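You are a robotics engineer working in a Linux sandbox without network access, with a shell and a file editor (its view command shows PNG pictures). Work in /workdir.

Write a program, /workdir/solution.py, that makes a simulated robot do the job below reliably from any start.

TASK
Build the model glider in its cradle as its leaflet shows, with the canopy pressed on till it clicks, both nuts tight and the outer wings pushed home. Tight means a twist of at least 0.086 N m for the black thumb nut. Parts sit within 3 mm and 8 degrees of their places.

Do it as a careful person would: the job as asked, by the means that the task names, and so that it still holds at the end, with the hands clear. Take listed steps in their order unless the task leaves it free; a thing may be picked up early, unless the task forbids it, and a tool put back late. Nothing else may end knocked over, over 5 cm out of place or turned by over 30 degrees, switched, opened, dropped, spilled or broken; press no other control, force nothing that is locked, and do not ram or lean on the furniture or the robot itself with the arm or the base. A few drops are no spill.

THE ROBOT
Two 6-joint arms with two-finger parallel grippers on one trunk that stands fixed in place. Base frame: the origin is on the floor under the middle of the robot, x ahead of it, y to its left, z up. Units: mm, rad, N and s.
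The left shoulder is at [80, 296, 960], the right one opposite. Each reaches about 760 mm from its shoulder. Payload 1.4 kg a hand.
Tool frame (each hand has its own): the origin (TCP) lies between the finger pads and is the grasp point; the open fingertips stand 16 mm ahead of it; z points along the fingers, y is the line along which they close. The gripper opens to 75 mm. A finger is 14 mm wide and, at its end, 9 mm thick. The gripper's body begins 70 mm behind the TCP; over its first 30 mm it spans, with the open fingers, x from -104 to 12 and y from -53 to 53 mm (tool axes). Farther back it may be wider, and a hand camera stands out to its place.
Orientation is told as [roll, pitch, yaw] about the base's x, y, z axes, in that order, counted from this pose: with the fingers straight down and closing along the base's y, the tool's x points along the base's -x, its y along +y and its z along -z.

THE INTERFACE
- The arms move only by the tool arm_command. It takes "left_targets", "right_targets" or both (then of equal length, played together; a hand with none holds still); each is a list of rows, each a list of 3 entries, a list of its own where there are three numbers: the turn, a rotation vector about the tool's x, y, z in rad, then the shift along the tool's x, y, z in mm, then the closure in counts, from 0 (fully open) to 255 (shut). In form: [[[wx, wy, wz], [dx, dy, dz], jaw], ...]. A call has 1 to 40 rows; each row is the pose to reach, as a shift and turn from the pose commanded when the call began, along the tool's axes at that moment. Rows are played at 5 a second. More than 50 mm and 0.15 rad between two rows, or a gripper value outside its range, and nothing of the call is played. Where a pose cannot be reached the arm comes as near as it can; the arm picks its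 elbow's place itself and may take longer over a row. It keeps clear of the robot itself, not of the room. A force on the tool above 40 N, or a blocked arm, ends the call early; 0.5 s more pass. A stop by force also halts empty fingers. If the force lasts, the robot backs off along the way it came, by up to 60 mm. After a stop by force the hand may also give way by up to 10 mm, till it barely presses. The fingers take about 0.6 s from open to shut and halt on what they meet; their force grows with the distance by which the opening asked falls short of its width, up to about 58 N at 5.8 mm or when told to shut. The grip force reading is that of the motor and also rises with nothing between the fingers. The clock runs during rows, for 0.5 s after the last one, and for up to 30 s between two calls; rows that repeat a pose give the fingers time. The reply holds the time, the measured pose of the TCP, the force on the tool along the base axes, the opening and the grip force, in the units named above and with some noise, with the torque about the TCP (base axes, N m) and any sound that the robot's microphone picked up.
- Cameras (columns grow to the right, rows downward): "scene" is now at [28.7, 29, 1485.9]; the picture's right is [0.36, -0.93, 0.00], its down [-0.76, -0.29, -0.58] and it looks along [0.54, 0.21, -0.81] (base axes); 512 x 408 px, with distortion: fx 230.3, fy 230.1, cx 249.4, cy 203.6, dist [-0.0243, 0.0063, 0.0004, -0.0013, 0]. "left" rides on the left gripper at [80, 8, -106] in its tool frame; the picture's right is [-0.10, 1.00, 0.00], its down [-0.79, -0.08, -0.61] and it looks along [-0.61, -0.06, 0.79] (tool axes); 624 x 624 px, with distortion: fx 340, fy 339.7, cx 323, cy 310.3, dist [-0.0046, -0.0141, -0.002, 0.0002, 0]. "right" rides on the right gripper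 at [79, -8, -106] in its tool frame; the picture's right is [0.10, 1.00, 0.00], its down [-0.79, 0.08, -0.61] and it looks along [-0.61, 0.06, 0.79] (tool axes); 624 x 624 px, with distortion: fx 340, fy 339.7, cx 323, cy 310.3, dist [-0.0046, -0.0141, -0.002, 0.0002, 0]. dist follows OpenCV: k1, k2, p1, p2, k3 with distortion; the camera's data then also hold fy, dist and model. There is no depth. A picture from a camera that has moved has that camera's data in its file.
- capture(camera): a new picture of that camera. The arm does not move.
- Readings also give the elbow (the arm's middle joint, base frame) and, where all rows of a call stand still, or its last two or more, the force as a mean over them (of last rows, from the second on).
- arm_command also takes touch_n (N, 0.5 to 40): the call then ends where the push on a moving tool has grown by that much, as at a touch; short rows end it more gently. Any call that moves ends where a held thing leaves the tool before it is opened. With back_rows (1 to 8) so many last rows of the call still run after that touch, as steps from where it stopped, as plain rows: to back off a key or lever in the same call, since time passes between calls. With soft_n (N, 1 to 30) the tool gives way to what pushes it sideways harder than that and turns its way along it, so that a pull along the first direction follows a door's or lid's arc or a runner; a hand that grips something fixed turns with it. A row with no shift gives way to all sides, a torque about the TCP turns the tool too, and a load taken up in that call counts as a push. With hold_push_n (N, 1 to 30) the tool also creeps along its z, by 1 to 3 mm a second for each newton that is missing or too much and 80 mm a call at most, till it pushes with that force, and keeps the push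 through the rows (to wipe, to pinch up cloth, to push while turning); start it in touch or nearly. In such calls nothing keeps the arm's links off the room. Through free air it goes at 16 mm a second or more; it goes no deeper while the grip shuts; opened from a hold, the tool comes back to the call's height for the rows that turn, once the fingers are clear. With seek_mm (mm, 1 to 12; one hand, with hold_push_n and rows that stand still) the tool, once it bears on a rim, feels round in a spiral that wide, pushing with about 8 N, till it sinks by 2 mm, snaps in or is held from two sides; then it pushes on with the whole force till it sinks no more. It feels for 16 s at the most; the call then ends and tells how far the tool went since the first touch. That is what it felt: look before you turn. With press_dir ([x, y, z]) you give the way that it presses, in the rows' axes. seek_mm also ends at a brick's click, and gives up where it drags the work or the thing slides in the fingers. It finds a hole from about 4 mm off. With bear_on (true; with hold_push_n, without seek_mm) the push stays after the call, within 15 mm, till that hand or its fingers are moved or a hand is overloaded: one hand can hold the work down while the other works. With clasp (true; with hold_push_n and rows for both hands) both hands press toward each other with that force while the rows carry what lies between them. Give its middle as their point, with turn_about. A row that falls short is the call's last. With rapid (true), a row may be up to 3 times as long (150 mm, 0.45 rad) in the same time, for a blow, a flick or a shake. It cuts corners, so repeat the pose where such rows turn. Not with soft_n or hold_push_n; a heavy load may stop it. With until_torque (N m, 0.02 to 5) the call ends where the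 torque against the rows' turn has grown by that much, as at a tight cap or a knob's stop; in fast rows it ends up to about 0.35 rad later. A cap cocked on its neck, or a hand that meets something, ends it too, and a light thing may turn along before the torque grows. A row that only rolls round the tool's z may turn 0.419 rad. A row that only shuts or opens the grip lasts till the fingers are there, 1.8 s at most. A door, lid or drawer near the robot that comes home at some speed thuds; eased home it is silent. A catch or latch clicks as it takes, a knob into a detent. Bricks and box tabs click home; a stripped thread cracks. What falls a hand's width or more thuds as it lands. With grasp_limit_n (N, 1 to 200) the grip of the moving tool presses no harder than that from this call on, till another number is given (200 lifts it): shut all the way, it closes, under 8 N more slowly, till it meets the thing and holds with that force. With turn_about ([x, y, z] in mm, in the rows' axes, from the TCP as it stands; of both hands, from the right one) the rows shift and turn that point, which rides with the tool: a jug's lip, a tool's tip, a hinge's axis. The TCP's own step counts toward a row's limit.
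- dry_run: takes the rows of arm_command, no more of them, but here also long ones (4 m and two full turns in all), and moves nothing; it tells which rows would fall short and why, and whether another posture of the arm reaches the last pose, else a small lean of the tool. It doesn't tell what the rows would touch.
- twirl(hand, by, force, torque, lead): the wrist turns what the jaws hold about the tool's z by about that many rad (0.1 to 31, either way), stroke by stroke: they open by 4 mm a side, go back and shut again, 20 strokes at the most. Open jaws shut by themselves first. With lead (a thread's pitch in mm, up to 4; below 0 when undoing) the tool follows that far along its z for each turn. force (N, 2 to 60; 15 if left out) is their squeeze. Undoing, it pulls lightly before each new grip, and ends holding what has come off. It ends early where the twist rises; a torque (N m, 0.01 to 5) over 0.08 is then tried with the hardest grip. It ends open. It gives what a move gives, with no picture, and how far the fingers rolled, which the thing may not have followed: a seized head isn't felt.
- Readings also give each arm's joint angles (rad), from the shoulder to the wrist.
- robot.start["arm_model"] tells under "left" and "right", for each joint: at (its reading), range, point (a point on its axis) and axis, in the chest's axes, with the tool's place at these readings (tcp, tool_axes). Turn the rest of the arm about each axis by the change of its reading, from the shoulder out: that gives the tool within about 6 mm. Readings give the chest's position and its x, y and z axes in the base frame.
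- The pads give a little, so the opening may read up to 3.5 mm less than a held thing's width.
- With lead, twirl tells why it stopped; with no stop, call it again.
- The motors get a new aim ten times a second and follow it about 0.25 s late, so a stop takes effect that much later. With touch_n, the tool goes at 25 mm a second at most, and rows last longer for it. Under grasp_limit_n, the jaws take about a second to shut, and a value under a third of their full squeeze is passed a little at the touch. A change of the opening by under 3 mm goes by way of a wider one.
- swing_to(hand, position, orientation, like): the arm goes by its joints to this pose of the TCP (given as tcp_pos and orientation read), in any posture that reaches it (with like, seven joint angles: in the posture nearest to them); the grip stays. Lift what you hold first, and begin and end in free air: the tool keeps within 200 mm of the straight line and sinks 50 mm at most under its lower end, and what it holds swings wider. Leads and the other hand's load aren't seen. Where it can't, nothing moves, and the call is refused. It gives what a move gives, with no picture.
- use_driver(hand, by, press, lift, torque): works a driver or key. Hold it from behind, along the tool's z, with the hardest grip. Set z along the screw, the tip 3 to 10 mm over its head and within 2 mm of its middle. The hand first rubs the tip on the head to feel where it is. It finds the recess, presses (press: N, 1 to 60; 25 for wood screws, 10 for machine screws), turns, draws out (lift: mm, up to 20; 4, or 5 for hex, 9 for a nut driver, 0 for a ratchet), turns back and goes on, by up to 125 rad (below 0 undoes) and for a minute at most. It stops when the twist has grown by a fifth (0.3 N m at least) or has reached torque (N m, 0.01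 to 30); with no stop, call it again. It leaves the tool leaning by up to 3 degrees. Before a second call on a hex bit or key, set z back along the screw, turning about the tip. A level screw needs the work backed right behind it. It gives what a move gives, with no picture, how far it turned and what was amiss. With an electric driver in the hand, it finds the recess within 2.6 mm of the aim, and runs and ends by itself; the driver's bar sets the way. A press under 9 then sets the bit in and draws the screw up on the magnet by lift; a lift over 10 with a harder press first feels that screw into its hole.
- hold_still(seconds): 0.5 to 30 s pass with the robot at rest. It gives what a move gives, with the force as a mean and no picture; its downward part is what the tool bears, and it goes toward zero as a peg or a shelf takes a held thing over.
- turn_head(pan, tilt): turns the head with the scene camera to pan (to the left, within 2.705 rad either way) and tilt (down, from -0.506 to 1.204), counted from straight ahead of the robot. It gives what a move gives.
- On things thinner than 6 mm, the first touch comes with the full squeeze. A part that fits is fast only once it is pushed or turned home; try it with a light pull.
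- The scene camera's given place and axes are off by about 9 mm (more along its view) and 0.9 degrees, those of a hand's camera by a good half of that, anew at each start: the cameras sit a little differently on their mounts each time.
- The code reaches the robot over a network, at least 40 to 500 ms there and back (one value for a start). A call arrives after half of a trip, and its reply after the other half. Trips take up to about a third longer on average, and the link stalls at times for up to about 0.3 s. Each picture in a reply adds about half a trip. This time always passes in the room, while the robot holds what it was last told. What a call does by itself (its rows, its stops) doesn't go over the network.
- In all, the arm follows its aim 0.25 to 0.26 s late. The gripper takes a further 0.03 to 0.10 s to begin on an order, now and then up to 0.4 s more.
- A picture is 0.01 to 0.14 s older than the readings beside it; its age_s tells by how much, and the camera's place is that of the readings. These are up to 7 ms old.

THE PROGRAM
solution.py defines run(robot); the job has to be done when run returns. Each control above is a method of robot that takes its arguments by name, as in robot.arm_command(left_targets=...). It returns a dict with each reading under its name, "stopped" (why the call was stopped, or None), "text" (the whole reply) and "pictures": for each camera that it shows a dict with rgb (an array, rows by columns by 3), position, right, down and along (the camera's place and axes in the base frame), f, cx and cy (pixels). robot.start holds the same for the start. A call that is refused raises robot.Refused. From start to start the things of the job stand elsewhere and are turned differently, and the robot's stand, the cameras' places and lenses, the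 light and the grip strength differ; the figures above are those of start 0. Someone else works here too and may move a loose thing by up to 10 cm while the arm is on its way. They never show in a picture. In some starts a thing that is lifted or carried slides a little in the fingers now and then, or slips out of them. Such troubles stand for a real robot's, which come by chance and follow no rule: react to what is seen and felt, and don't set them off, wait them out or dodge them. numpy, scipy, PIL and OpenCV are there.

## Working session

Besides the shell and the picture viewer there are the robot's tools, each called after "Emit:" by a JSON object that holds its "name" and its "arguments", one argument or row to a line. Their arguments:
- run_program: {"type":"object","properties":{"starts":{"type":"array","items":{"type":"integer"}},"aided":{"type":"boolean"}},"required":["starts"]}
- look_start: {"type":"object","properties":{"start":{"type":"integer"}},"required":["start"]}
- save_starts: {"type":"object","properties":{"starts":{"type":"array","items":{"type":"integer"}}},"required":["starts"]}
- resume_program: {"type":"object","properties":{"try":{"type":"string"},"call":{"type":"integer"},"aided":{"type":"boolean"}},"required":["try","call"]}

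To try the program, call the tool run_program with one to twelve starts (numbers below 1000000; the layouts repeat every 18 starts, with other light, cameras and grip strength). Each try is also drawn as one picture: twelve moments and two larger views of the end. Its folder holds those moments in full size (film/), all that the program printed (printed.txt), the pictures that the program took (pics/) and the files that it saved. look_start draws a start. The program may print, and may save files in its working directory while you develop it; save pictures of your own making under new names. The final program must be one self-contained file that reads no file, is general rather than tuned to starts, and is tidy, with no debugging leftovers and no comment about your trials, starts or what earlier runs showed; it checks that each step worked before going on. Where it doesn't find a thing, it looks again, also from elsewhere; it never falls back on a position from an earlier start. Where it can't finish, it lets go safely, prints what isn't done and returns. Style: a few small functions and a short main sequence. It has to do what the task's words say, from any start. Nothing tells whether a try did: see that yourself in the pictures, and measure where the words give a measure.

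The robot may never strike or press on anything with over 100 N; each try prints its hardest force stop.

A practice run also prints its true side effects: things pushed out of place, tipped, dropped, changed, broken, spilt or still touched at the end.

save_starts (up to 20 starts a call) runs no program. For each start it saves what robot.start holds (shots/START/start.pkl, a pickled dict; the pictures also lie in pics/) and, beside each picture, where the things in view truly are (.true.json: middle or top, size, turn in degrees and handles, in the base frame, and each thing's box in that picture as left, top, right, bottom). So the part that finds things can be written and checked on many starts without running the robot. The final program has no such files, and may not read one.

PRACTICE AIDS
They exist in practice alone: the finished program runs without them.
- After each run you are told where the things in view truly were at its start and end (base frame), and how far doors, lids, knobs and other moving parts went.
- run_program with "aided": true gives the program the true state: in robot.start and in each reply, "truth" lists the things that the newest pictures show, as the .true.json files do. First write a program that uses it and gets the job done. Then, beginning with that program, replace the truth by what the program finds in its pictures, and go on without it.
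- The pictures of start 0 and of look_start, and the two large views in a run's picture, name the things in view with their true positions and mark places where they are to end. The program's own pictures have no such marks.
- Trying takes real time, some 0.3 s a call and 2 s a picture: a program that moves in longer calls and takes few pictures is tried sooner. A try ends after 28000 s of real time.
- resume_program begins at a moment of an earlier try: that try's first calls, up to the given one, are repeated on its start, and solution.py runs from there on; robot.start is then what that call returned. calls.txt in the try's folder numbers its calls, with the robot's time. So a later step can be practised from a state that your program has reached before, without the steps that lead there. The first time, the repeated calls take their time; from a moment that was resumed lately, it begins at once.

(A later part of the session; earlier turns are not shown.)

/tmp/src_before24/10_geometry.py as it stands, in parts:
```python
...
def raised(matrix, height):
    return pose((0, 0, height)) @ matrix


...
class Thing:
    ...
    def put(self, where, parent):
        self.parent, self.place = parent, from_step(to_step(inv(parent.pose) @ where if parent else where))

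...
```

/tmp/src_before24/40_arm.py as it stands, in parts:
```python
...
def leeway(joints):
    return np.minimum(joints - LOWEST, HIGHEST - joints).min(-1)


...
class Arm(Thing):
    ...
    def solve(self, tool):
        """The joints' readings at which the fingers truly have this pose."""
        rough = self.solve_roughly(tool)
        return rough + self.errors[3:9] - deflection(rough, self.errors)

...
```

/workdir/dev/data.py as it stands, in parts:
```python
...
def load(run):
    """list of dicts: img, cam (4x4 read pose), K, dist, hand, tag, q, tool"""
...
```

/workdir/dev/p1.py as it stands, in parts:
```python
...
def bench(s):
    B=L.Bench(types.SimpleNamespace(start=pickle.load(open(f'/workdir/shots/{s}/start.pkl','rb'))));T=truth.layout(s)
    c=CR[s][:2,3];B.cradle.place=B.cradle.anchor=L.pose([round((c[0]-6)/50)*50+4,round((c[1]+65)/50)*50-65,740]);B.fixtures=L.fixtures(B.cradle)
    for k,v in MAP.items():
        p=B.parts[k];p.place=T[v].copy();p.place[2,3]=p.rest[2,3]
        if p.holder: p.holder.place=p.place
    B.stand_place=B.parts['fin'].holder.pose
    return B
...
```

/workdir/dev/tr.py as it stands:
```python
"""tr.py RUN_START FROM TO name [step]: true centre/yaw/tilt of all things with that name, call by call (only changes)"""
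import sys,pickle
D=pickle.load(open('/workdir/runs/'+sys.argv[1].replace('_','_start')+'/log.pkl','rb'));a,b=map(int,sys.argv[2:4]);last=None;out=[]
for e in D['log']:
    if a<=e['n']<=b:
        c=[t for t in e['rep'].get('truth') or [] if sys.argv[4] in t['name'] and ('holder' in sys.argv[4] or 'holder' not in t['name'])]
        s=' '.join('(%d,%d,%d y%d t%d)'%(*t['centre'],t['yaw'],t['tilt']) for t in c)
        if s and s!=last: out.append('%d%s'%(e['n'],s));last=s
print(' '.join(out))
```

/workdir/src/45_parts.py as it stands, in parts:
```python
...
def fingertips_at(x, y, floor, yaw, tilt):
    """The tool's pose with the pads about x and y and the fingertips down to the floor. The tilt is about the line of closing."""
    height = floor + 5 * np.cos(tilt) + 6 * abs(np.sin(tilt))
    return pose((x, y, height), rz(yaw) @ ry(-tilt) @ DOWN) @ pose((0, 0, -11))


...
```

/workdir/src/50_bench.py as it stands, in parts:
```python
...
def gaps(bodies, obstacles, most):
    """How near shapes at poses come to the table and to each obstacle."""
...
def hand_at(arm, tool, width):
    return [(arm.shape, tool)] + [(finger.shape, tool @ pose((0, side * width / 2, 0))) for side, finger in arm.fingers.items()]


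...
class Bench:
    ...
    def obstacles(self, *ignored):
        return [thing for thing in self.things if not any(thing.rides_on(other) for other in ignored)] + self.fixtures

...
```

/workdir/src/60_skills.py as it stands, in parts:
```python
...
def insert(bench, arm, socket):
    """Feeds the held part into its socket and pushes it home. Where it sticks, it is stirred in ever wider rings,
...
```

```bash
cd /workdir; python3 dev/tr.py 024_60 80 106 pod;python3 dev/tr.py 024_60 810 930 pod | cut -c1-1500; python3 dev/tr.py 024_60 830 840 fuselage;  python3 dev/fits.py 400 024_60:816-816:pod 024_60:825-835:pod 024_67:810-814:pod; sed -n '/^81[1-4] /p' runs/024_start67/notes.txt | cut -c1-150;  python3 dev/tr.py 024_67 800 835 pod
```

```text
80(397,186,769 y86 t0) 92(397,185,769 y85 t1) 93(394,186,774 y85 t1) 94(397,185,799 y85 t1) 96(405,250,803 y-44 t2) 98(403,249,770 y-45 t2) 99(407,250,771 y-45 t2) 100(407,251,769 y-44 t2) 102(407,250,769 y-44 t0)
810(407,250,769 y-44 t0) 822(407,250,769 y-44 t1) 823(404,250,775 y-44 t1) 824(406,250,800 y-44 t1) 826(453,93,883 y-88 t0) 828(488,128,879 y-89 t7) 829(489,127,858 y-90 t7) 830(490,128,853 y-90 t7) 832(488,127,845 y-89 t9) 834(489,126,845 y-89 t9) 836(491,125,845 y-89 t9) 838(490,126,845 y-89 t9) 840(491,125,845 y-89 t9) 844(490,124,845 y-90 t9) 846(491,125,845 y-90 t9) 850(492,125,845 y-89 t9) 851(491,126,845 y-90 t9) 852(489,126,852 y-90 t9) 853(490,125,875 y-90 t9) 854(454,95,879 y-90 t9) 856(489,128,878 y-89 t9) 857(489,128,852 y-90 t9) 858(488,127,850 y-90 t9) 860(489,126,845 y-90 t9) 864(491,126,845 y-89 t9) 866(491,126,845 y-90 t9) 870(492,127,845 y-90 t9) 872(493,128,845 y-90 t9) 874(492,126,845 y-90 t9) 878(493,126,845 y-90 t9) 879(490,127,845 y-90 t9) 880(489,127,852 y-90 t9) 881(490,127,875 y-90 t9) 882(453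,93,878 y-90 t9) 884(487,127,873 y-89 t9) 885(488,126,848 y-90 t9) 886(488,126,845 y-89 t9) 888(489,126,845 y-90 t9) 890(490,125,845 y-90 t9) 892(490,126,845 y-89 t9) 894(491,125,845 y-89 t9) 896(491,126,845 y-89 t9) 900(491,126,845 y-90 t9) 902(490,126,845 y-89 t9) 904(489,125,845 y-90 t9) 906(487,126,851 y-90 t9) 907(488,125,875 y-89 t9) 908(488,126,884 y-89 t9) 909(488,127,907 y-89 t9) 910(408,246,798 y-44 t10) 912(408,246,769 y-44 t10) 913(408,246,769 y-44 t9) 915(409,246,769 y-44 t9) 916(410,246,769 y-44 t10) 919(408,247,768 y-44 t15) 920(384,252,754 y-87 t79) 921(383,253,754 y-94 t82)
830(469,130,797 y-90 t0)
811 shut 18.3 l z799.5 err [2.2 0.2 1.3] rot [0.1 -0.5 -0.1] lag [-1.6 1.6 -1.2] F [-0 -1 1] T [-0.02 -0.01 -0.01] dj [7 4 -6 14 -3 10] w16.0
812 lift l z805.5 err [-1.5 -0.2 -2.0] rot [-0.2 0.2 0.2] lag [3.2 1.8 4.9] F [-0 -1 -1] T [0.01 0.00 0.04] dj [7 -10 -11 12 -1 6] w16.0
813 lift l z829.1 err [-1.0 0.5 -0.5] rot [-0.1 -0.1 0.1] lag [3.0 1.3 4.2] F [-1 -1 -0] T [0.04 -0.06 0.03] dj [4 -5 -13 12 1 4] w16.5
814 FIT pod q0.42 at [390.9 288.3 769.9] [-2.6 0.5 0.2] moved [0.6 -1.5 1.1] [-2.7 0.6 0.0]
814 FIT pod q0.52 at [382.7 287.9 770.5] [-4.1 6.4 -0.0] moved [-4.5 -1.2 1.1] [-4.2 6.5 -0.2]
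814 TROUBLE pod the pod does not sit in the fingers as it should !!
800(404,297,769 y-90 t0) 811(405,297,769 y-91 t1) 812(403,296,774 y-90 t3) 813(404,297,797 y-89 t5) 815(404,297,804 y-89 t5) 816(403,297,825 y-89 t5) 817(402,297,800 y-89 t5) 819(404,298,769 y-89 t2) 820(403,298,769 y-89 t2) 821(404,298,770 y-89 t2) 822(404,297,770 y-89 t2) 823(407,298,772 y-89 t2) 824(408,298,769 y-89 t2) 825(409,298,769 y-89 t2) 826(409,297,769 y-89 t0)
```

View /tmp/m1.png

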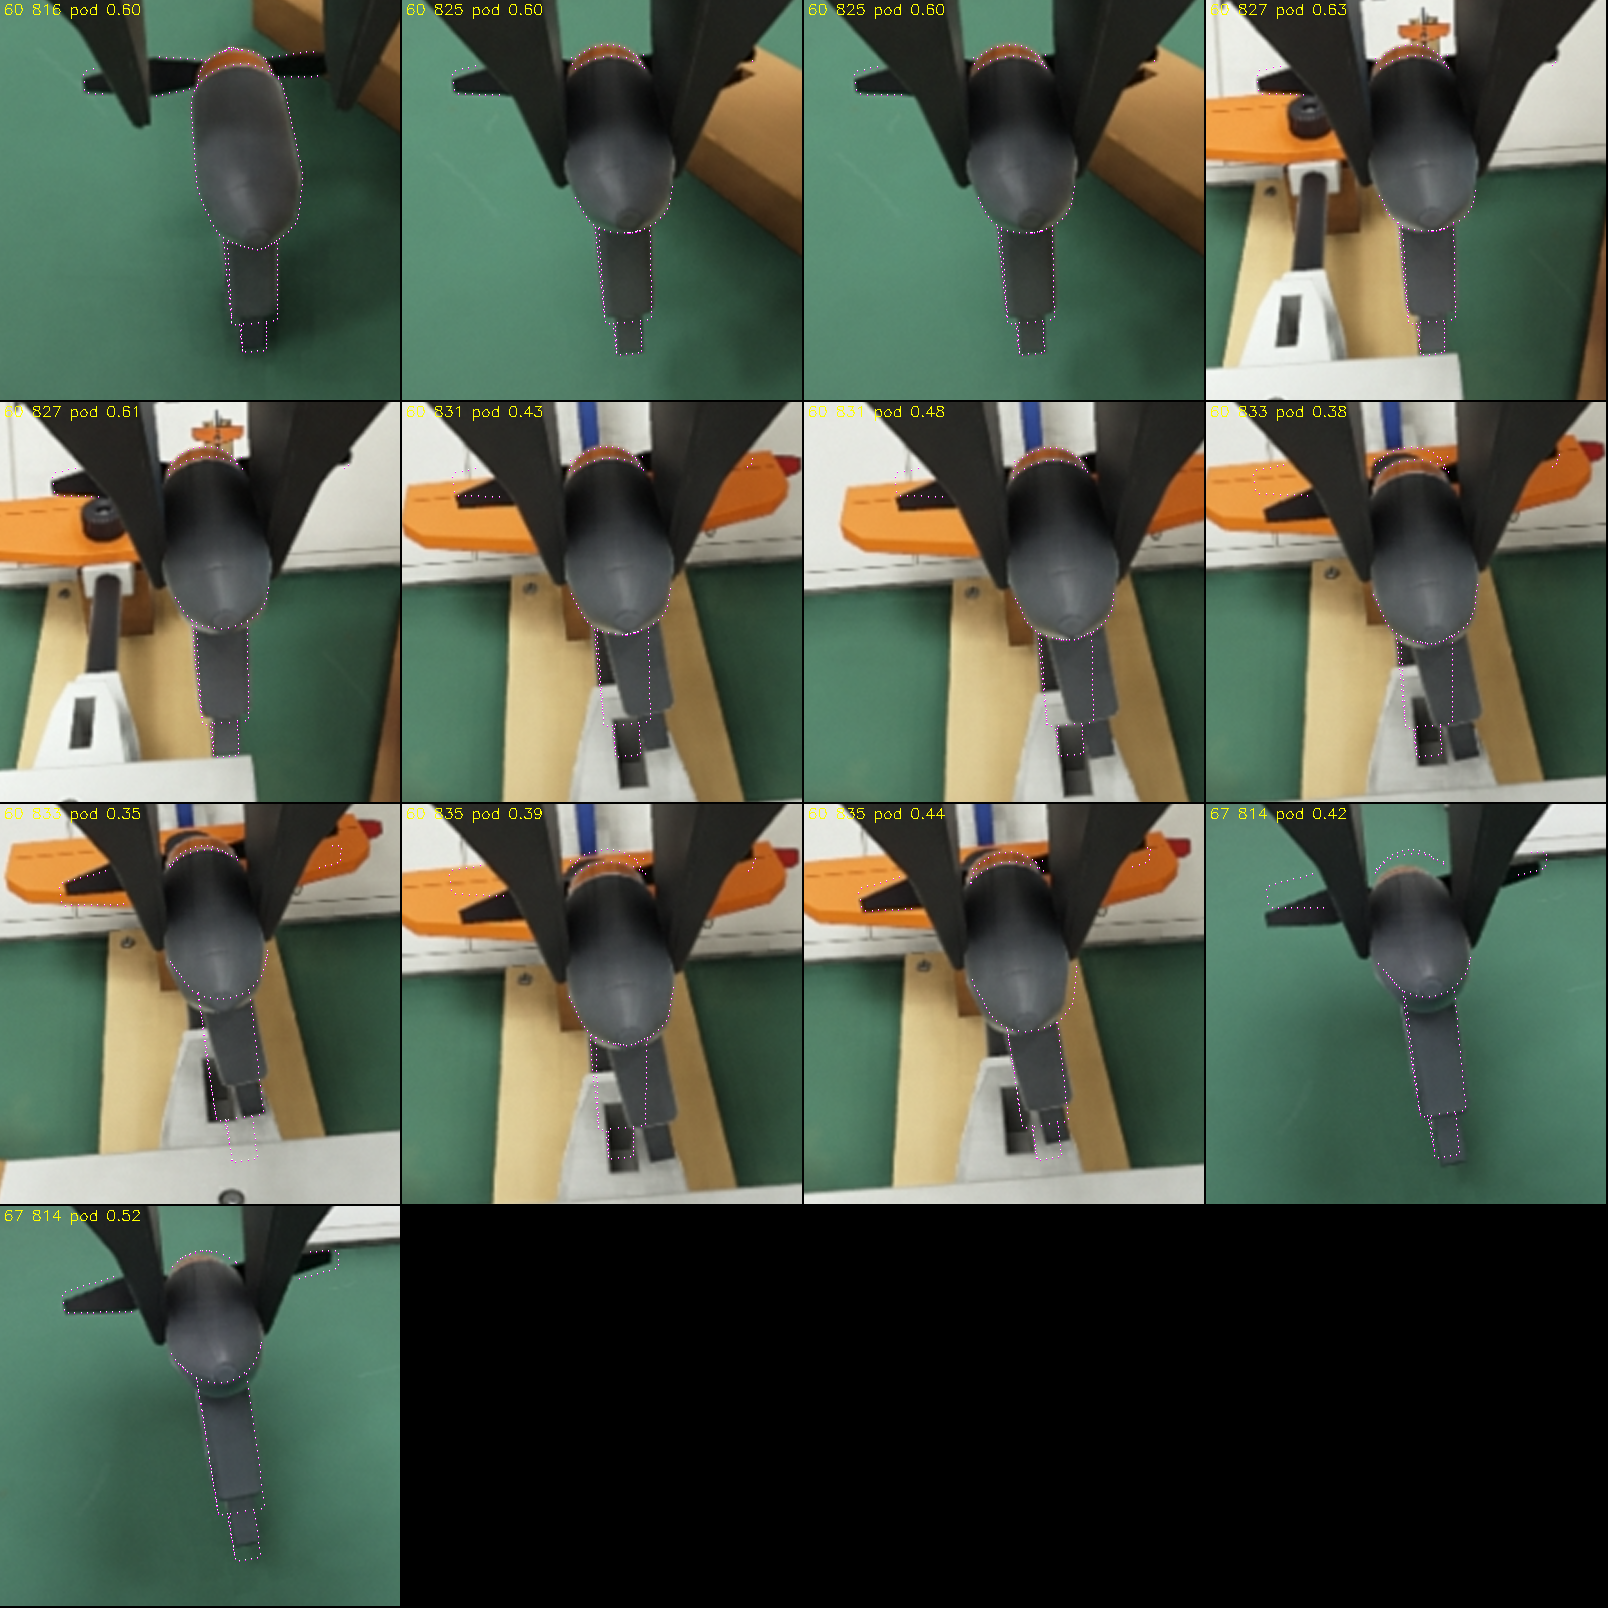

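```bash
cd /workdir; awk '$1>=566 && $1<=590' runs/024_start62/notes.txt | sed -E 's/ (lag|dj|F) \[[^]]*\]//g' | cut -c1-150; awk '$1>=660 && $1<=940' runs/024_start62/notes.txt | grep -E '!!' | cut -c1-100;  python3 dev/tr.py 024_62 50 984 'fin' | cut -c1-1200; python3 dev/tr.py 024_62 50 984 'fin holder' | cut -c1-700
```

```text
566 FIT cradle q0.54 at [448.7 39.8 739.2] [-0.2 0.3 -0.5] moved [1.1 1.6 -1.2] [-0.2 0.3 -0.0]
566 FIT cradle q0.54 at [448.3 40.7 739.7] [-0.2 0.4 -0.7] moved [-0.3 0.6 0.3] [-0.0 0.1 -0.2]
566 FIT fuselage q0.59 at [453.5 39.8 769.0] [-0.2 0.3 -0.5] moved [0.0 -0.0 0.0] [0.0 0.0 0.0]
566 FIT tail nut q0.76 at [628.6 38.6 810.3] [0.1 0.9 -30.5] moved [-0.0 -0.0 -0.7] [0.5 0.6 -0.0]
566 stroke left 8 [-8.2 5.6 14.7 0.6 1.9 -0.4] !!
568 poise l z823.1 err [-0.2 2.1 0.9] rot [-0.1 -0.0 1.0] T [-0.02 0.00 0.01] w27.8
569 poise l z820.9 err [-1.1 1.6 -1.3] rot [0.1 0.1 0.3] T [-0.02 -0.05 0.05] w27.8
572 shut l z822.2 err [-0.2 -0.5 2.0] rot [-0.0 0.0 0.2] T [-0.01 0.06 -0.03] w16.5
573 turned 0.11 0 l z821.7 err [0.3 0.1 1.6] rot [0.0 -0.1 0.5] T [0.02 0.03 0.00] w16.5
577 shut l z819.6 err [-6.2 -0.2 -0.6] rot [0.2 1.6 -0.0] T [0.00 -0.24 -0.02] w14.7
578 turned 0.22 0 l z817.2 err [-4.2 4.3 -2.9] rot [0.4 2.2 0.9] T [0.04 0.01 0.01] w13.8
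582 shut l z819.8 err [-11.6 5.8 -0.4] rot [0.9 3.2 0.2] T [-0.03 -0.08 -0.11] w0.0
582 TROUBLE tail nut the tail nut does not come tight !!
583 open l z820.4  T [0.00 -0.05 -0.03] w11.1
584 lift l z821.6 err [0.2 -0.8 -6.8] rot [0.6 0.5 0.7] T [-0.03 -0.04 -0.05] w11.1
585 lift l z856.9 err [2.6 -0.6 6.5] rot [-0.2 -0.8 0.2] T [0.02 -0.02 0.01] w11.1
588 FIT cradle q0.56 at [447.6 39.8 737.7] [-0.2 0.4 -0.7] moved [-0.0 1.3 -2.9] [-0.2 0.4 -0.3]
588 FIT fuselage q0.64 at [452.4 39.8 767.5] [-0.0 0.5 -0.6] moved [0.1 -0.0 0.0] [0.2 0.1 0.1]
588 FIT tail nut q0.71 at [627.7 38.0 807.9] [0.2 1.3 -30.6] moved [-0.0 -0.0 -0.2] [0.1 0.1 -0.0]
588 stroke left 8 [-8.2 5.6 14.7 0.6 1.9 -0.4] !!
590 poise l z820.9 err [-0.1 3.2 0.8] rot [-0.1 -0.0 0.8] T [0.00 0.01 -0.01] w28.4
661 TROUBLE tail nut the tail nut does not come tight !!
668 stroke right 8 [-2.7 -9.6 14.7 -1.3 1.7 0.8] !!
931 turned 5.41 !!
937 SEATED? tail nut 0.82 [0.2 0.2 -0.2 0.1 -0.3 -0.1] !!
937 PLAN fin left 4.2 [1 0 55 0 -60 0]  !!
50(495,177,782 y-86 t0) 635(439,151,788 y-113 t22) 636(446,149,783 y-115 t9) 637(446,149,783 y-115 t8)
54(483,216,750 y-86 t0) 635(458,194,750 y-113 t0) 636(458,192,750 y-114 t0) 637(457,192,750 y-115 t0)
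```

```bash
cd /workdir; awk '$1>=937' runs/024_start62/notes.txt | sed -E 's/ (lag|dj|F) \[[^]]*\]//g' | cut -c1-220 | head -30; python3 dev/fits.py -520 024_62:50-56:fin 024_62:566-566:nut 024_62:668-675:nut 024_62:937-945:
```

```text
937 FIT cradle q0.51 at [448.6 37.0 741.6] [-0.3 0.2 -0.2] moved [0.9 -0.9 1.3] [-0.3 0.2 0.2]
937 FIT cradle q0.51 at [448.1 36.2 742.1] [-0.2 0.3 -0.1] moved [-0.4 -0.6 0.4] [0.1 0.1 0.2]
937 FIT fuselage q0.50 at [453.1 37.2 771.6] [-0.3 0.3 -0.4] moved [-0.2 -0.1 0.2] [-0.0 0.0 -0.1]
937 FIT tail nut q0.82 at [628.6 36.2 807.9] [-0.3 -0.2 -30.5] moved [0.3 0.1 -0.2] [-0.1 -0.3 -0.1]
937 SEATED? tail nut 0.82 [0.2 0.2 -0.2 0.1 -0.3 -0.1] !!
937 STATE tail nut t=1506 cpu=121
937 PLAN fin left 4.2 [1 0 55 0 -60 0]  !!
940 FIT fin q0.01 at [479.5 186.6 760.3] [-0.0 -0.0 4.4] moved [0.6 -0.1 0.3] [-0.0 -0.0 0.6]
942 FIT fin q0.04 at [478.1 183.6 760.4] [-0.0 0.0 7.8] moved [-0.8 -2.6 0.4] [-0.0 0.0 4.0]
942 FIT fin q0.71 at [432.6 165.0 758.7] [-0.2 0.1 -25.1] moved [0.0 0.0 0.0] [0.0 0.0 0.0]
944 FIT fin q0.06 at [477.9 182.4 760.4] [0.0 0.0 6.2] moved [-1.0 -4.1 0.4] [0.0 0.0 2.4]
944 FIT fin q0.78 at [433.6 164.0 758.6] [-0.2 0.2 -25.3] moved [0.0 0.0 0.0] [0.0 0.0 0.0]
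944 TROUBLE fin the fin is not where it was !!
952 FIT fin q0.65 at [462.4 163.8 759.7] [-0.2 -0.5 -26.4] moved [0.0 0.0 0.0] [0.0 0.0 0.0]
975 FIT fin q0.80 at [432.6 167.0 758.7] [-0.1 0.3 -25.2] moved [0.0 0.0 0.0] [0.0 0.0 0.0]
982   >> arm_command None | left hand out of reach, approached as far as the arm can: row 12 (row 12: joint 4 at its end (1 is at the shoulder); short by 12.0 mm and 0.035 rad)
982 STOPPED the left arm was stopped: out of reach !!
984 END t=1606 cpu=153 !!
```

View /workdir/runs/024_start62/film.png

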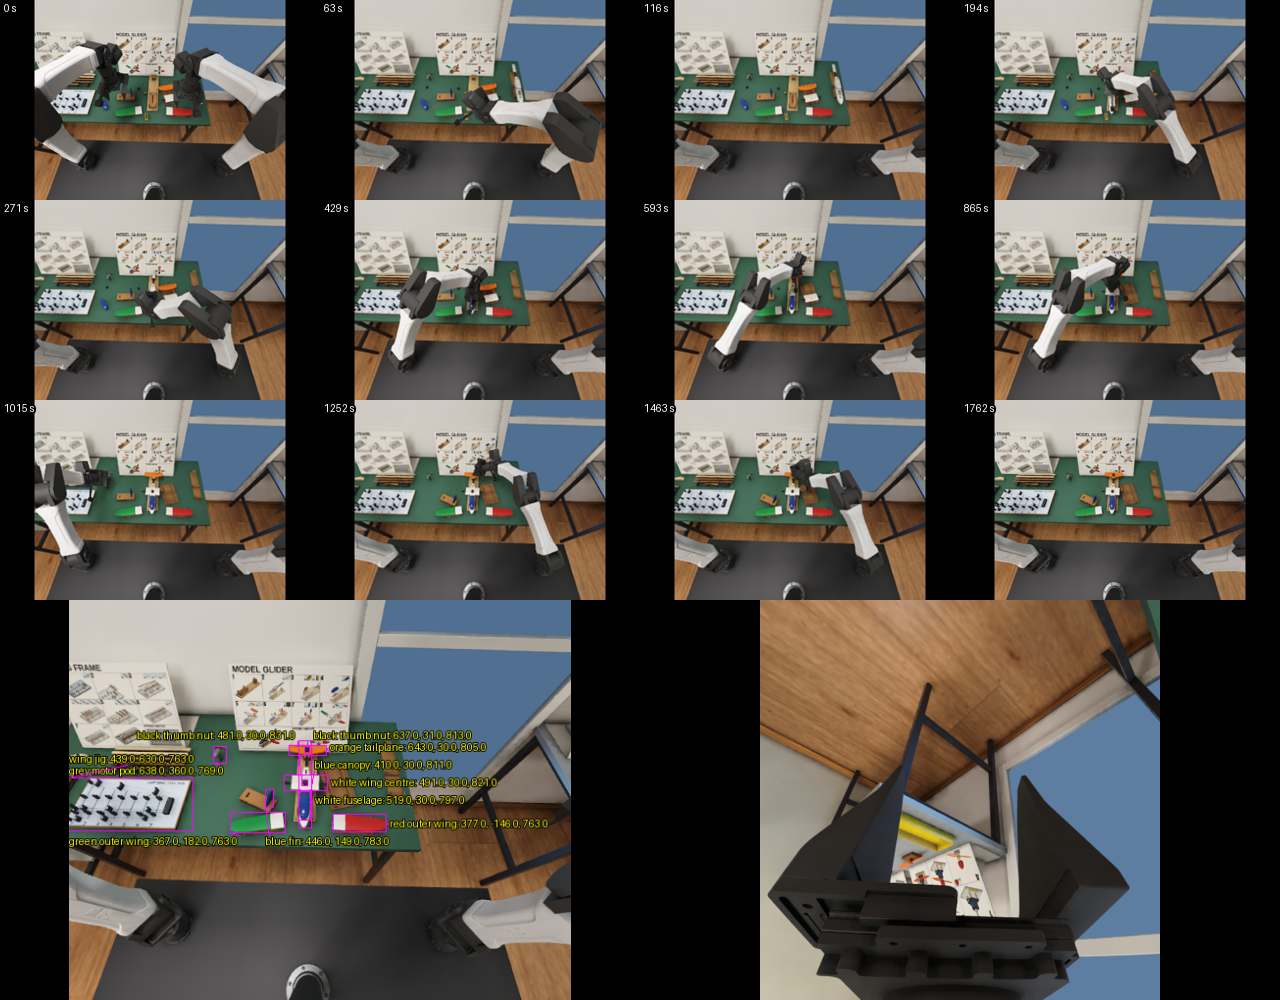

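```bash
cd /workdir; cat dev/jt.py | head -30; awk '$1>=566 && $1<=640' runs/024_start62/notes.txt | grep -v FIT | sed -E 's/ (rot|T) \[[^]]*\]//g' | cut -c1-210 | head -70
```

```text
"""joint-level command/reading history of dev runs"""
import sys,pickle,re,numpy as np; sys.path.insert(0,'/workdir/dev')
import lib
from scipy.spatial.transform import Rotation as R
L=lib.load(40)
def history(run):
    D=pickle.load(open('/workdir/runs/%s/log.pkl'%run,'rb'))['log'];cmd={};last={};out=[]
    for l in D:
        rep=l['rep'];Q={}
        for h,s in(('left',1),('right',-1)):
            if h+'_tcp_pos' in rep: Q[h]=L.pose(np.array(rep[h+'_tcp_pos'])-(60,300*s,960),R.from_euler('xyz',rep[h+'_orientation']).as_matrix()@L.DOWN)
        if l['name']=='swing_to':
            h=l['kw']['hand'];s=1 if h=='left' else -1
            cmd[h]=L.pose(np.array(l['kw']['position'])-(60,300*s,960),R.from_euler('xyz',l['kw']['orientation']).as_matrix()@L.DOWN)
        if l['name']=='arm_command':
            h='left' if 'left_targets' in l['kw'] else 'right';rows=l['kw'][h+'_targets']
            if h in cmd:
                a0=cmd[h];path=[L.inverse(a0@L.from_step(np.r_[r[1],r[0]])) for r in rows];cmd[h]=a0@L.from_step(np.r_[rows[-1][1],rows[-1][0]])
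                if rep.get('stopped'): cmd[h]=Q[h]
                elif h in last: out.append(dict(n=l['n'],h=h,a0=L.inverse(a0),a1=path[-1],path=np.array(path),q0=L.inverse(last[h]),q1=L.inverse(Q[h]),F=np.array(rep[h+'_wrist_force']),jaw=rows[-1][2],qr=rep.get(h+'_joint angles'),t=rep['time']))
        last.update(Q)
    return out
if __name__=='__main__':
    import cv2
    H=[x for s in (14,0,12,5,9) for x in history('018_start%d'%s)];print(len(H))
    pickle.dump(H,open('/tmp/H.pkl','wb'))
    H=[x for x in H if abs(x['a1']-x['a0']).max()<0.05 and np.linalg.norm(x['F'])<5]
    ims=[]
    for j in range(6):
        im=np.full((420,420,3),255,'u1');S=10
566 stroke left 8 [-8.2 5.6 14.7 0.6 1.9 -0.4] !!
568 poise l z823.1 err [-0.2 2.1 0.9] lag [-0.4 -1.8 -5.1] F [0 0 0] dj [0 15 -10 1 -15 -9] w27.8
569 poise l z820.9 err [-1.1 1.6 -1.3] lag [0.6 -2.8 -3.6] F [-3 0 1] dj [-0 15 -17 4 -15 -6] w27.8
572 shut l z822.2 err [-0.2 -0.5 2.0] lag [-0.0 -0.9 -3.4] F [-2 -0 -0] dj [1 10 -9 4 -11 -6] w16.5
573 turned 0.11 0 l z821.7 err [0.3 0.1 1.6] lag [-0.4 -0.1 -3.5] F [2 0 -1] dj [1 16 -19 13 -7 -10] w16.5
577 shut l z819.6 err [-6.2 -0.2 -0.6] lag [5.7 -0.8 -3.7] F [-11 7 6] dj [1 25 -22 -18 4 -8] w14.7
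578 turned 0.22 0 l z817.2 err [-4.2 4.3 -2.9] lag [4.4 -4.4 0.7] F [1 -0 -0] dj [-4 14 -19 -21 -6 -16] w13.8
582 shut l z819.8 err [-11.6 5.8 -0.4] lag [11.1 -8.1 -4.0] F [-11 6 6] dj [-8 48 -39 -55 10 -6] w0.0
582 TROUBLE tail nut the tail nut does not come tight !!
583 open l z820.4  lag [11.7 -9.4 -4.6] F [-0 -0 0] dj [-10 52 -41 -62 11 -5] w11.1
584 lift l z821.6 err [0.2 -0.8 -6.8] lag [8.5 -7.5 16.4] F [-2 2 -1] dj [-5 -6 -23 -20 -7 -8] w11.1
585 lift l z856.9 err [2.6 -0.6 6.5] lag [1.8 -3.1 5.6] F [0 -1 -1] dj [-2 -2 -15 8 -10 -7] w11.1
588 stroke left 8 [-8.2 5.6 14.7 0.6 1.9 -0.4] !!
590 poise l z820.9 err [-0.1 3.2 0.8] lag [-0.4 -3.0 -5.0] F [-0 0 0] dj [-3 15 -12 1 -9 -6] w28.4
591 poise l z819.0 err [-0.1 1.5 -1.0] lag [-0.4 -3.5 -3.8] F [-0 -0 -0] dj [-3 13 -11 1 -10 -9] w28.4
594 shut l z819.9 err [-0.8 -1.1 1.9] lag [0.2 -1.1 -1.1] F [-0 -0 -0] dj [-1 5 -6 3 -4 -9] w16.4
595 turned 0.11 0 l z820.9 err [1.9 1.3 2.9] lag [-2.0 -1.3 -4.7] F [2 -0 -0] dj [0 28 -41 35 -17 -13] w16.3
599 shut l z818.8 err [-0.7 -0.2 0.8] lag [0.0 -0.8 -4.9] F [-1 1 1] dj [-1 14 -13 9 -2 -3] w16.4
600 turned 0.22 0 l z820.1 err [2.0 0.4 2.2] lag [-2.1 -0.4 -4.0] F [3 -0 -1] dj [1 18 -21 20 -17 -14] w16.4
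604 shut l z819.8 err [-5.7 1.0 1.8] lag [5.4 -1.5 -6.1] F [-10 6 6] dj [-1 30 -21 -24 8 -0] w15.6
605 turned 0.33 0 l z813.0 err [-5.5 4.2 -4.9] lag [5.8 -4.2 2.6] F [0 1 0] dj [-5 3 -1 -40 0 -17] w15.5
609 shut l z819.9 err [-6.9 1.1 1.9] lag [6.5 -2.5 -6.1] F [-13 7 8] dj [-7 32 -15 -43 26 -7] w14.2
610 turned 0.43 0 l z818.5 err [-3.0 4.7 0.5] lag [3.1 -4.7 -2.6] F [1 0 1] dj [-6 22 -27 -9 -3 -22] w13.6
614 shut l z819.9 err [-3.6 -0.4 1.8] lag [2.7 -1.4 -6.0] F [-8 4 4] dj [-2 23 -15 -12 7 -2] w16.6
615 turned 0.54 0 l z820.0 err [-0.4 2.4 2.0] lag [0.4 -2.4 -3.9] F [5 -1 2] dj [-2 28 -41 24 -11 -27] w16.8
619 shut l z819.7 err [-11.6 4.4 1.7] lag [10.7 -7.3 -6.2] F [-14 8 10] dj [-14 47 -28 -69 33 -11] w0.0
619 TROUBLE tail nut the tail nut does not come tight !!
620   >> arm_command None | left hand out of reach, approached as far as the arm can: row 1 (row 1: the arm can't take that pose from this posture; short by 0.0 mm and 0.07 rad)
620 TROUBLE tail nut the left arm was stopped: out of reach !!
621 open l z820.4  lag [12.1 -8.7 -6.9] F [0 0 -0] dj [-18 53 -29 -80 45 -11] w21.9
622 lift l z829.9 err [8.9 -3.1 1.6] lag [-1.2 -3.8 3.5] F [1 0 -0] dj [-19 -24 75 -110 45 -10] w21.9
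623 lift l z852.4 err [5.3 -0.6 2.0] lag [-4.2 -3.9 1.7] F [3 -0 -1] dj [-20 -32 91 -113 43 -8] w21.9
626 stroke left 8 [-8.2 5.6 14.7 0.6 1.9 -0.4] !!
628 poise l z820.8 err [1.2 0.8 -1.4] lag [-1.3 -0.6 -3.4] F [-1 0 1] dj [-12 -7 71 -115 39 -14] w28.7
629 poise l z820.0 err [0.3 1.2 -2.2] lag [-2.1 -2.3 -0.6] F [0 1 1] dj [-18 -13 73 -114 46 -19] w28.7
632 shut l z822.2 err [0.3 -0.8 2.0] lag [-0.7 -2.5 2.7] F [1 -0 0] dj [-17 -18 72 -115 47 -17] w16.4
633 turned 0.11 0 l z768.1 err [-26.4 7.5 -52.1] lag [27.6 -7.7 47.8] F [2 -0 0] dj [-8 -204 292 -320 31 10] w16.4
637 shut l z817.8 err [-2.2 4.4 -2.4] lag [-1.4 -6.8 -6.1] F [-3 2 1] dj [-22 9 53 -114 39 -8] w0.0
637 TROUBLE tail nut the tail nut does not come tight !!
638 open l z792.1  lag [16.5 -21.1 18.9] F [-12 6 3] dj [-28 7 25 -192 21 -5] w11.1
639 lift l z795.1 err [-2.9 -0.9 -5.1] lag [-0.2 -12.3 5.3] F [-4 2 -0] dj [-26 -19 67 -124 24 -5] w11.1
640 lift l z815.2 err [-1.0 -3.9 -7.0] lag [1.7 -6.8 12.1] F [-0 -0 -0] dj [-20 -45 94 -140 38 -3] w11.2
```

```bash
cd /workdir; export OMP_NUM_THREADS=1; cat > /tmp/s1.py <<'E'
import sys;sys.path.insert(0,'dev')
import p1,numpy as np
L=p1.L
for s in (8,17,1):
    B=p1.bench(s)
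    for k in ['fuselage','battery','weight','canopy','tailplane','wing centre','wing nut','tail nut']:
        p=B.parts[k];p.put(p.goal,p.body)
    nut=B.parts['tail nut'];obs=B.obstacles(nut);g=L.raised(nut.goal,-L.THREAD);print('layout',s,g[:3,3].round())
    for arm in B.arms:
        if s!=8 and arm.name!=('right' if s==17 else 'left'): continue
        yaws=np.arange(10,-91,-5)*arm.side if s!=8 else np.arange(10,-91,-5)*arm.side
        print(arm.name,'yaw ',' '.join('%5d'%y for y in yaws))
        for t in range(45,76,5):
            row=[]
            for y in yaws:
                T=g@L.fingertips_at(0,0,2.5,np.radians(y),np.radians(t));q=arm.solve(T)
                gp=L.gaps(L.hand_at(arm,T,26),[o for o in obs if o.name not in('tailplane',)],20)
                gp=L.gaps(L.hand_at(arm,T,26)[:1],obs,20).min()
                lw=L.leeway(q);el=q[2]
                row.append('  -  ' if lw<0.02 else '%2d/%-2d'%(el*10,max(gp,0)) if lw>.12 or el<.53 else '%2d*%-2d'%(el*10,max(gp,0)))
            print('   t%d   '%t,' '.join(row))
E
python3 /tmp/s1.py
```

```text
layout 8 [634.  35. 807.]
left yaw     10     5     0    -5   -10   -15   -20   -25   -30   -35   -40   -45   -50   -55   -60   -65   -70   -75   -80   -85   -90
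   t45     7/0   8/0   9/0   9/0  10/0  10/4  10/4  10/4  10/5  10/7  10/16  9/17  9/18  8/16  7/20  6/20   -     -     -     -     -  
   t50     9/0  10/0  11/0  11/0  12/0  12/0  12/0  12/0  12/0  12/5  12/10 11/11 11/11 10/11  9/10  8/20  6/20   -     -     -     -  
   t55    11/0  11/0  12/0  13/0  13/0  13/0  13/0  13/0  13/0  13/5  13/10 13/11 12/12 11/11 11/10 10/20  8/20  6/20   -     -     -  
   t60    12/0  13/0  13/0  14/0  14/0  14/0  14/0  14/0  14/0  14/5  14/8  14/8  13/9  13/8  12/9  11/20 10/20  8/20  6/20   -     -  
   t65    13/0  14/0  14/0  15/0  15/0  15/0  15/0  15/0  15/0  15/8  15/8  15/7  14/8  14/7  13/8  12/20 11/20  9/20  7/20   -     -  
   t70    14/0  14/0  15/0  15/0  16/0  16/0  16/0  16/0  16/1  16/9  16/10 15/10 15/9  14/8  14/10 13/18 12/18 10/18  9/18  6/18   -  
   t75    14/0  15/0  15/0  16/0  16/0  16/0  17/0  17/0  17/1  16/5  16/5  16/5  15/5  15/5  14/5  13/5  12/5  11/5  10/5   7/5    -  
right yaw    -10    -5     0     5    10    15    20    25    30    35    40    45    50    55    60    65    70    75    80    85    90
   t45      -     -     -     -    5/0   6/4   6/4   6/4   7/5   6/7   6/17  6/20  5/20   -     -     -     -     -     -     -     -  
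   t50      -     -    6/0   7/0   8/0   8/0   9/0   9/0   9/0   9/5   9/17  8/20  8/20  7/20  6/20  4/20   -     -     -     -     -  
   t55     5/0   7/0   8/0   9/0  10/0  10/0  11/0  11/0  11/0  11/5  11/17 10/20 10/20  9/20  8/20  7/20  5/20   -     -     -     -  
   t60     7/0   9/0  10/0  11/0  11/0  12/0  12/0  12/0  12/0  12/5  12/17 12/20 11/20 11/20 10/20  9/20  8/20  6/20   -     -     -  
   t65     9/0  10/0  11/0  12/0  12/0  13/0  13/0  13/0  13/0  13/8  13/12 13/12 12/13 12/12 11/12 10/12  9/12  8/15  5/16   -     -  
   t70    10/0  11/0  12/0  13/0  13/0  13/0  14/0  14/0  14/0  14/0  14/0  14/0  13/0  13/0  12/0  11/0  10/0   9/2   7/4    -     -  
   t75    11/0  12/0  13/0  13/0  14/0  14/0  14/0  15/0  15/0  15/0  14/0  14/0  14/0  13/0  13/0  12/0  11/0  10/0   8/0   6/0    -  
layout 17 [634. -65. 807.]
right yaw    -10    -5     0     5    10    15    20    25    30    35    40    45    50    55    60    65    70    75    80    85    90
   t45     9/0  10/0  10/0  11/0  11/0  11/4  11/4  11/4  11/5  11/7  11/17 10/20 10/20  9/20  8/20  7/20  5/20   -     -     -     -  
   t50    11/0  11/0  12/0  12/0  13/0  13/0  13/0  13/0  13/0  13/5  12/17 12/20 11/20 11/20 10/20  9/20  7/20  5/20   -     -     -  
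   t55    12/0  13/0  13/0  14/0  14/0  14/0  14/0  14/0  14/0  14/5  14/17 13/20 13/20 12/20 11/20 10/20  9/20  7/20  4/20   -     -  
   t60    13/0  14/0  14/0  15/0  15/0  15/0  15/0  15/0  15/0  15/5  15/17 14/20 14/20 13/20 12/20 11/20 10/20  9/20  6/20   -     -  
   t65    14/0  15/0  15/0  16/0  16/0  16/0  16/0  16/0  16/0  16/8  15/12 15/12 15/13 14/12 13/13 12/12 11/13 10/12  8/14   -     -  
   t70    15/0  15/0  16/0  16/0  16/0  17/0  17/0  17/0  17/0  16/0  16/0  16/0  15/0  15/4  14/0  13/0  12/0  11/0   9/0   6/2    -  
   t75    15/0  16/0  16/0  17/0  17/0  17/0  17/0  17/0  17/0  17/0  17/0  16/0  16/0  15/0  15/0  14/0  13/0  11/0  10/0   7/0    -  
layout 1 [634.  85. 807.]
left yaw     10     5     0    -5   -10   -15   -20   -25   -30   -35   -40   -45   -50   -55   -60   -65   -70   -75   -80   -85   -90
   t45    10/0  11/0  11/0  12/0  12/0  12/4  12/4  12/4  12/5  12/7  11/17 11/20 10/20 10/20  9/20  7/20  6/20   -     -     -     -  
   t50    12/0  12/0  13/0  13/0  13/0  13/0  13/0  13/0  13/0  13/5  13/17 12/20 12/19 11/19 10/20  9/20  8/20  6/20   -     -     -  
   t55    13/0  13/0  14/0  14/0  14/0  15/0  15/0  15/0  14/0  14/5  14/5  14/5  13/5  12/5  12/14 10/20  9/20  7/20  4/20   -     -  
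   t60    14/0  14/0  15/0  15/0  15/0  16/0  16/0  16/0  16/0  15/0  15/0  15/0  14/0  13/0  13/14 12/20 10/20  9/20  6/20   -     -  
   t65    15/0  15/0  16/0  16/0  16/0  16/0  17/0  16/0  16/0  16/0  16/0  15/0  15/0  14/0  13/14 13/12 11/11 10/11  8/11   -     -  
   t70    15/0  16/0  16/0  17/0  17/0  17/0  17/0  17/0  17/1  17/0  16/0  16/0  16/0  15/0  14/5  13/0  12/0  11/0   9/0   5/0    -  
   t75    16/0  16/0  17/0  17/0  17/0  18/0  18/0  18/0  17/1  17/3  17/0  17/0  16/0  15/4  15/0  14/0  13/0  12/0  10/0   7/0    -  
```

```bash
cd /workdir; for r in 55 71 59 67; do echo $r $(grep -E 'STATE' runs/024_start$r/notes.txt | awk '{printf "%s:%s%s ",$1,$3,($4~/^t=/?"":$4)}'); python3 dev/tr.py 024_$r 370 1100 'wing centre' | grep -oE '[0-9]+\([0-9-]+,[0-9-]+,8[12][0-9] y-?[0-9]+ t[0-9]+\)' | tr '\n' ' ' | cut -c1-900; echo; done; python3 - <<'E'
import pickle
D=pickle.load(open('/workdir/runs/024_start71/log.pkl','rb'))
for e in D['log'][::-1]:
    if e['rep'].get('truth'):
        for t in e['rep']['truth'][:4]: print(t)
        break
E
```

```text
55 49:surveyed 202:fuselage 240:battery 280:weight 320:canopy 439:tailplane 477:wingcentre 616:wingnut 838:tailnut 873:fin 914:pod 958:greenwing 1010:redwing
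464(489,80,827 y-90 t1) 466(489,79,822 y-90 t1) 468(489,80,821 y-90 t1) 470(489,81,821 y-90 t1) 473(489,81,821 y-90 t0) 507(491,80,821 y-90 t0) 525(491,81,821 y-90 t0) 529(489,81,821 y-91 t0) 530(490,81,821 y-91 t0) 532(490,81,821 y-90 t0) 534(491,81,821 y-90 t0) 537(490,81,821 y-90 t0) 540(491,81,821 y-90 t0) 542(489,81,821 y-90 t0) 543(490,81,821 y-91 t0) 545(490,81,821 y-90 t0) 547(491,81,821 y-90 t0) 550(490,81,821 y-90 t0) 551(491,81,821 y-90 t0) 554(489,82,821 y-91 t1) 555(490,81,821 y-91 t0) 562(491,80,821 y-88 t0) 563(491,81,821 y-88 t0) 565(491,80,821 y-88 t0) 568(490,81,821 y-89 t1) 569(490,80,821 y-89 t0) 573(490,81,821 y-89 t1) 574(490,81,821 y-89 t0) 575(490,80,821 y-89 t0) 577(490,81,821 y-89 t0) 578(491,80,821 y-89 t0) 579(490,80,821 y-89 t0) 580(491,80,821 y-89 t0) 582(490,81,821 y-89 t0) 583(491,81,821 y-89 t0) 584(491,80,821 y-89 t0) 585(491,80,821 y-87 t0) 587(490,81,8

71 53:surveyed 133:fuselage 184:battery 230:weight 266:canopy 355:tailplane 395:wingcentre 532:wingnut 729:tailnut 766:fin 816:pod 897:greenwing 956:redwing
380(489,-69,829 y-90 t0) 382(489,-69,824 y-90 t0) 384(489,-69,821 y-90 t0) 386(489,-69,821 y-90 t1) 391(489,-69,821 y-90 t0) 416(489,-69,821 y-90 t1) 418(491,-69,821 y-90 t1) 420(491,-69,821 y-90 t0) 433(489,-70,821 y-90 t0) 434(489,-70,821 y-90 t1) 435(489,-69,821 y-90 t0) 436(489,-69,821 y-89 t0) 443(489,-70,821 y-89 t0) 444(489,-70,821 y-90 t0) 448(490,-70,821 y-89 t0) 449(489,-70,821 y-89 t0) 459(488,-69,822 y-89 t1) 460(489,-70,821 y-89 t0) 463(490,-70,821 y-89 t0) 464(489,-70,821 y-89 t0) 466(489,-70,821 y-88 t0) 476(489,-70,821 y-87 t0) 478(489,-70,821 y-88 t0) 484(489,-70,821 y-87 t0) 488(489,-70,821 y-88 t0) 493(489,-70,821 y-87 t0) 494(489,-70,821 y-88 t0) 498(490,-71,821 y-87 t0) 499(489,-70,821 y-88 t0) 503(489,-70,822 y-88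 t0) 504(489,-70,821 y-88 t0) 513(489,-71,821 y-87 t0) 514(489,-70,821 y-87 t0) 559(489,-71,822 y-87 t0) 561(490,-70,821 y-87 t0) 579(489,-70,821 y-87 t1) 

59 49:surveyed 150:fuselage 193:battery 235:weight 270:canopy 354:tailplane 395:wingcentre 529:wingnut 682:tailnut 723:fin 761:pod 818:greenwing 875:redwing
380(440,80,827 y-90 t0) 382(440,80,822 y-90 t0) 384(441,79,821 y-90 t1) 391(441,80,821 y-90 t0) 418(440,80,821 y-90 t0) 420(441,79,821 y-90 t0) 435(439,81,821 y-90 t1) 436(440,81,821 y-90 t1) 437(440,80,821 y-90 t0) 440(439,81,821 y-90 t0) 441(440,81,821 y-91 t1) 442(440,80,821 y-90 t0) 445(439,81,821 y-91 t1) 446(440,81,821 y-91 t1) 447(440,80,821 y-91 t0) 450(439,81,821 y-91 t1) 451(440,81,821 y-91 t1) 452(440,80,821 y-91 t0) 455(439,81,821 y-90 t1) 456(440,82,821 y-90 t2) 457(440,80,821 y-90 t0) 460(440,81,822 y-90 t1) 461(440,81,821 y-90 t1) 462(440,80,821 y-90 t0) 465(440,81,821 y-90 t1) 466(441,81,821 y-90 t1) 467(441,80,821 y-90 t0) 470(440,80,821 y-90 t1) 471(440,82,821 y-90 t2) 472(440,80,821 y-90 t0) 474(439,81,821 y-90 t1) 475(440,81,821 y-90 t1) 476(440,80,821 y-90 t0) 479(439,81,821 y-90 t1) 480(440,81,821 y-90 t1) 481(440,79,821 y-90 t0) 483(439,81,821 y-90 t1) 484(440,81,8

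67 71:surveyed 172:fuselage 213:battery 252:weight 294:canopy 396:tailplane 439:wingcentre 587:wingnut 761:tailnut 799:fin 870:pod 921:greenwing 969:redwing
426(441,-20,825 y-90 t0) 428(441,-20,821 y-90 t0) 466(441,-20,821 y-90 t1) 474(441,-21,821 y-90 t1) 477(441,-20,821 y-90 t0) 489(440,-20,821 y-91 t0) 490(441,-20,821 y-90 t0) 491(441,-19,821 y-90 t0) 499(440,-19,821 y-91 t0) 500(441,-19,821 y-91 t0) 505(441,-19,821 y-90 t0) 518(441,-19,821 y-91 t0) 519(441,-20,821 y-91 t0) 523(440,-20,821 y-91 t0) 524(441,-19,821 y-91 t0) 528(441,-19,821 y-90 t0) 533(440,-19,821 y-91 t0) 534(441,-19,821 y-91 t0) 538(440,-19,821 y-91 t0) 539(441,-19,821 y-91 t0) 553(440,-20,821 y-90 t0) 554(440,-19,821 y-90 t0) 555(440,-20,821 y-90 t0) 556(440,-19,821 y-90 t0) 560(441,-19,821 y-90 t0) 568(440,-19,821 y-90 t0) 569(441,-20,821 y-90 t0) 573(440,-19,821 y-90 t0) 574(440,-19,821 y-90 t1) 575(440,-20,821 y-90 t0) 579(440,-19,821 y-90 t1) 580(440,-20,821 y-90 t0) 622(441,-20,821 y-90 t0) 624(441,-20,821 y-90 t1) 627(441,-20,821 y-90 t0) 640(440,-21,821 y-90 t2) 

{'name': 'white fuselage', 'centre': [518.0, -70.0, 797.0], 'size': [36.0, 349.0, 73.0], 'yaw': -90.0, 'tilt': 0, 'foot_top_z': [761.0, 834.0]}
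{'name': 'brass nose weight', 'centre': [391.0, -69.0, 798.0], 'size': [14.0, 14.0, 24.0], 'yaw': -5.0, 'tilt': 0, 'foot_top_z': [786.0, 810.0]}
{'name': 'yellow flight battery', 'centre': [425.0, -69.0, 798.0], 'size': [18.0, 40.0, 24.0], 'yaw': 90.0, 'tilt': 0, 'foot_top_z': [786.0, 810.0]}
{'name': 'white wing centre', 'centre': [489.0, -70.0, 821.0], 'size': [141.0, 56.0, 10.0], 'yaw': -87.0, 'tilt': 0, 'foot_top_z': [816.0, 826.0]}
```

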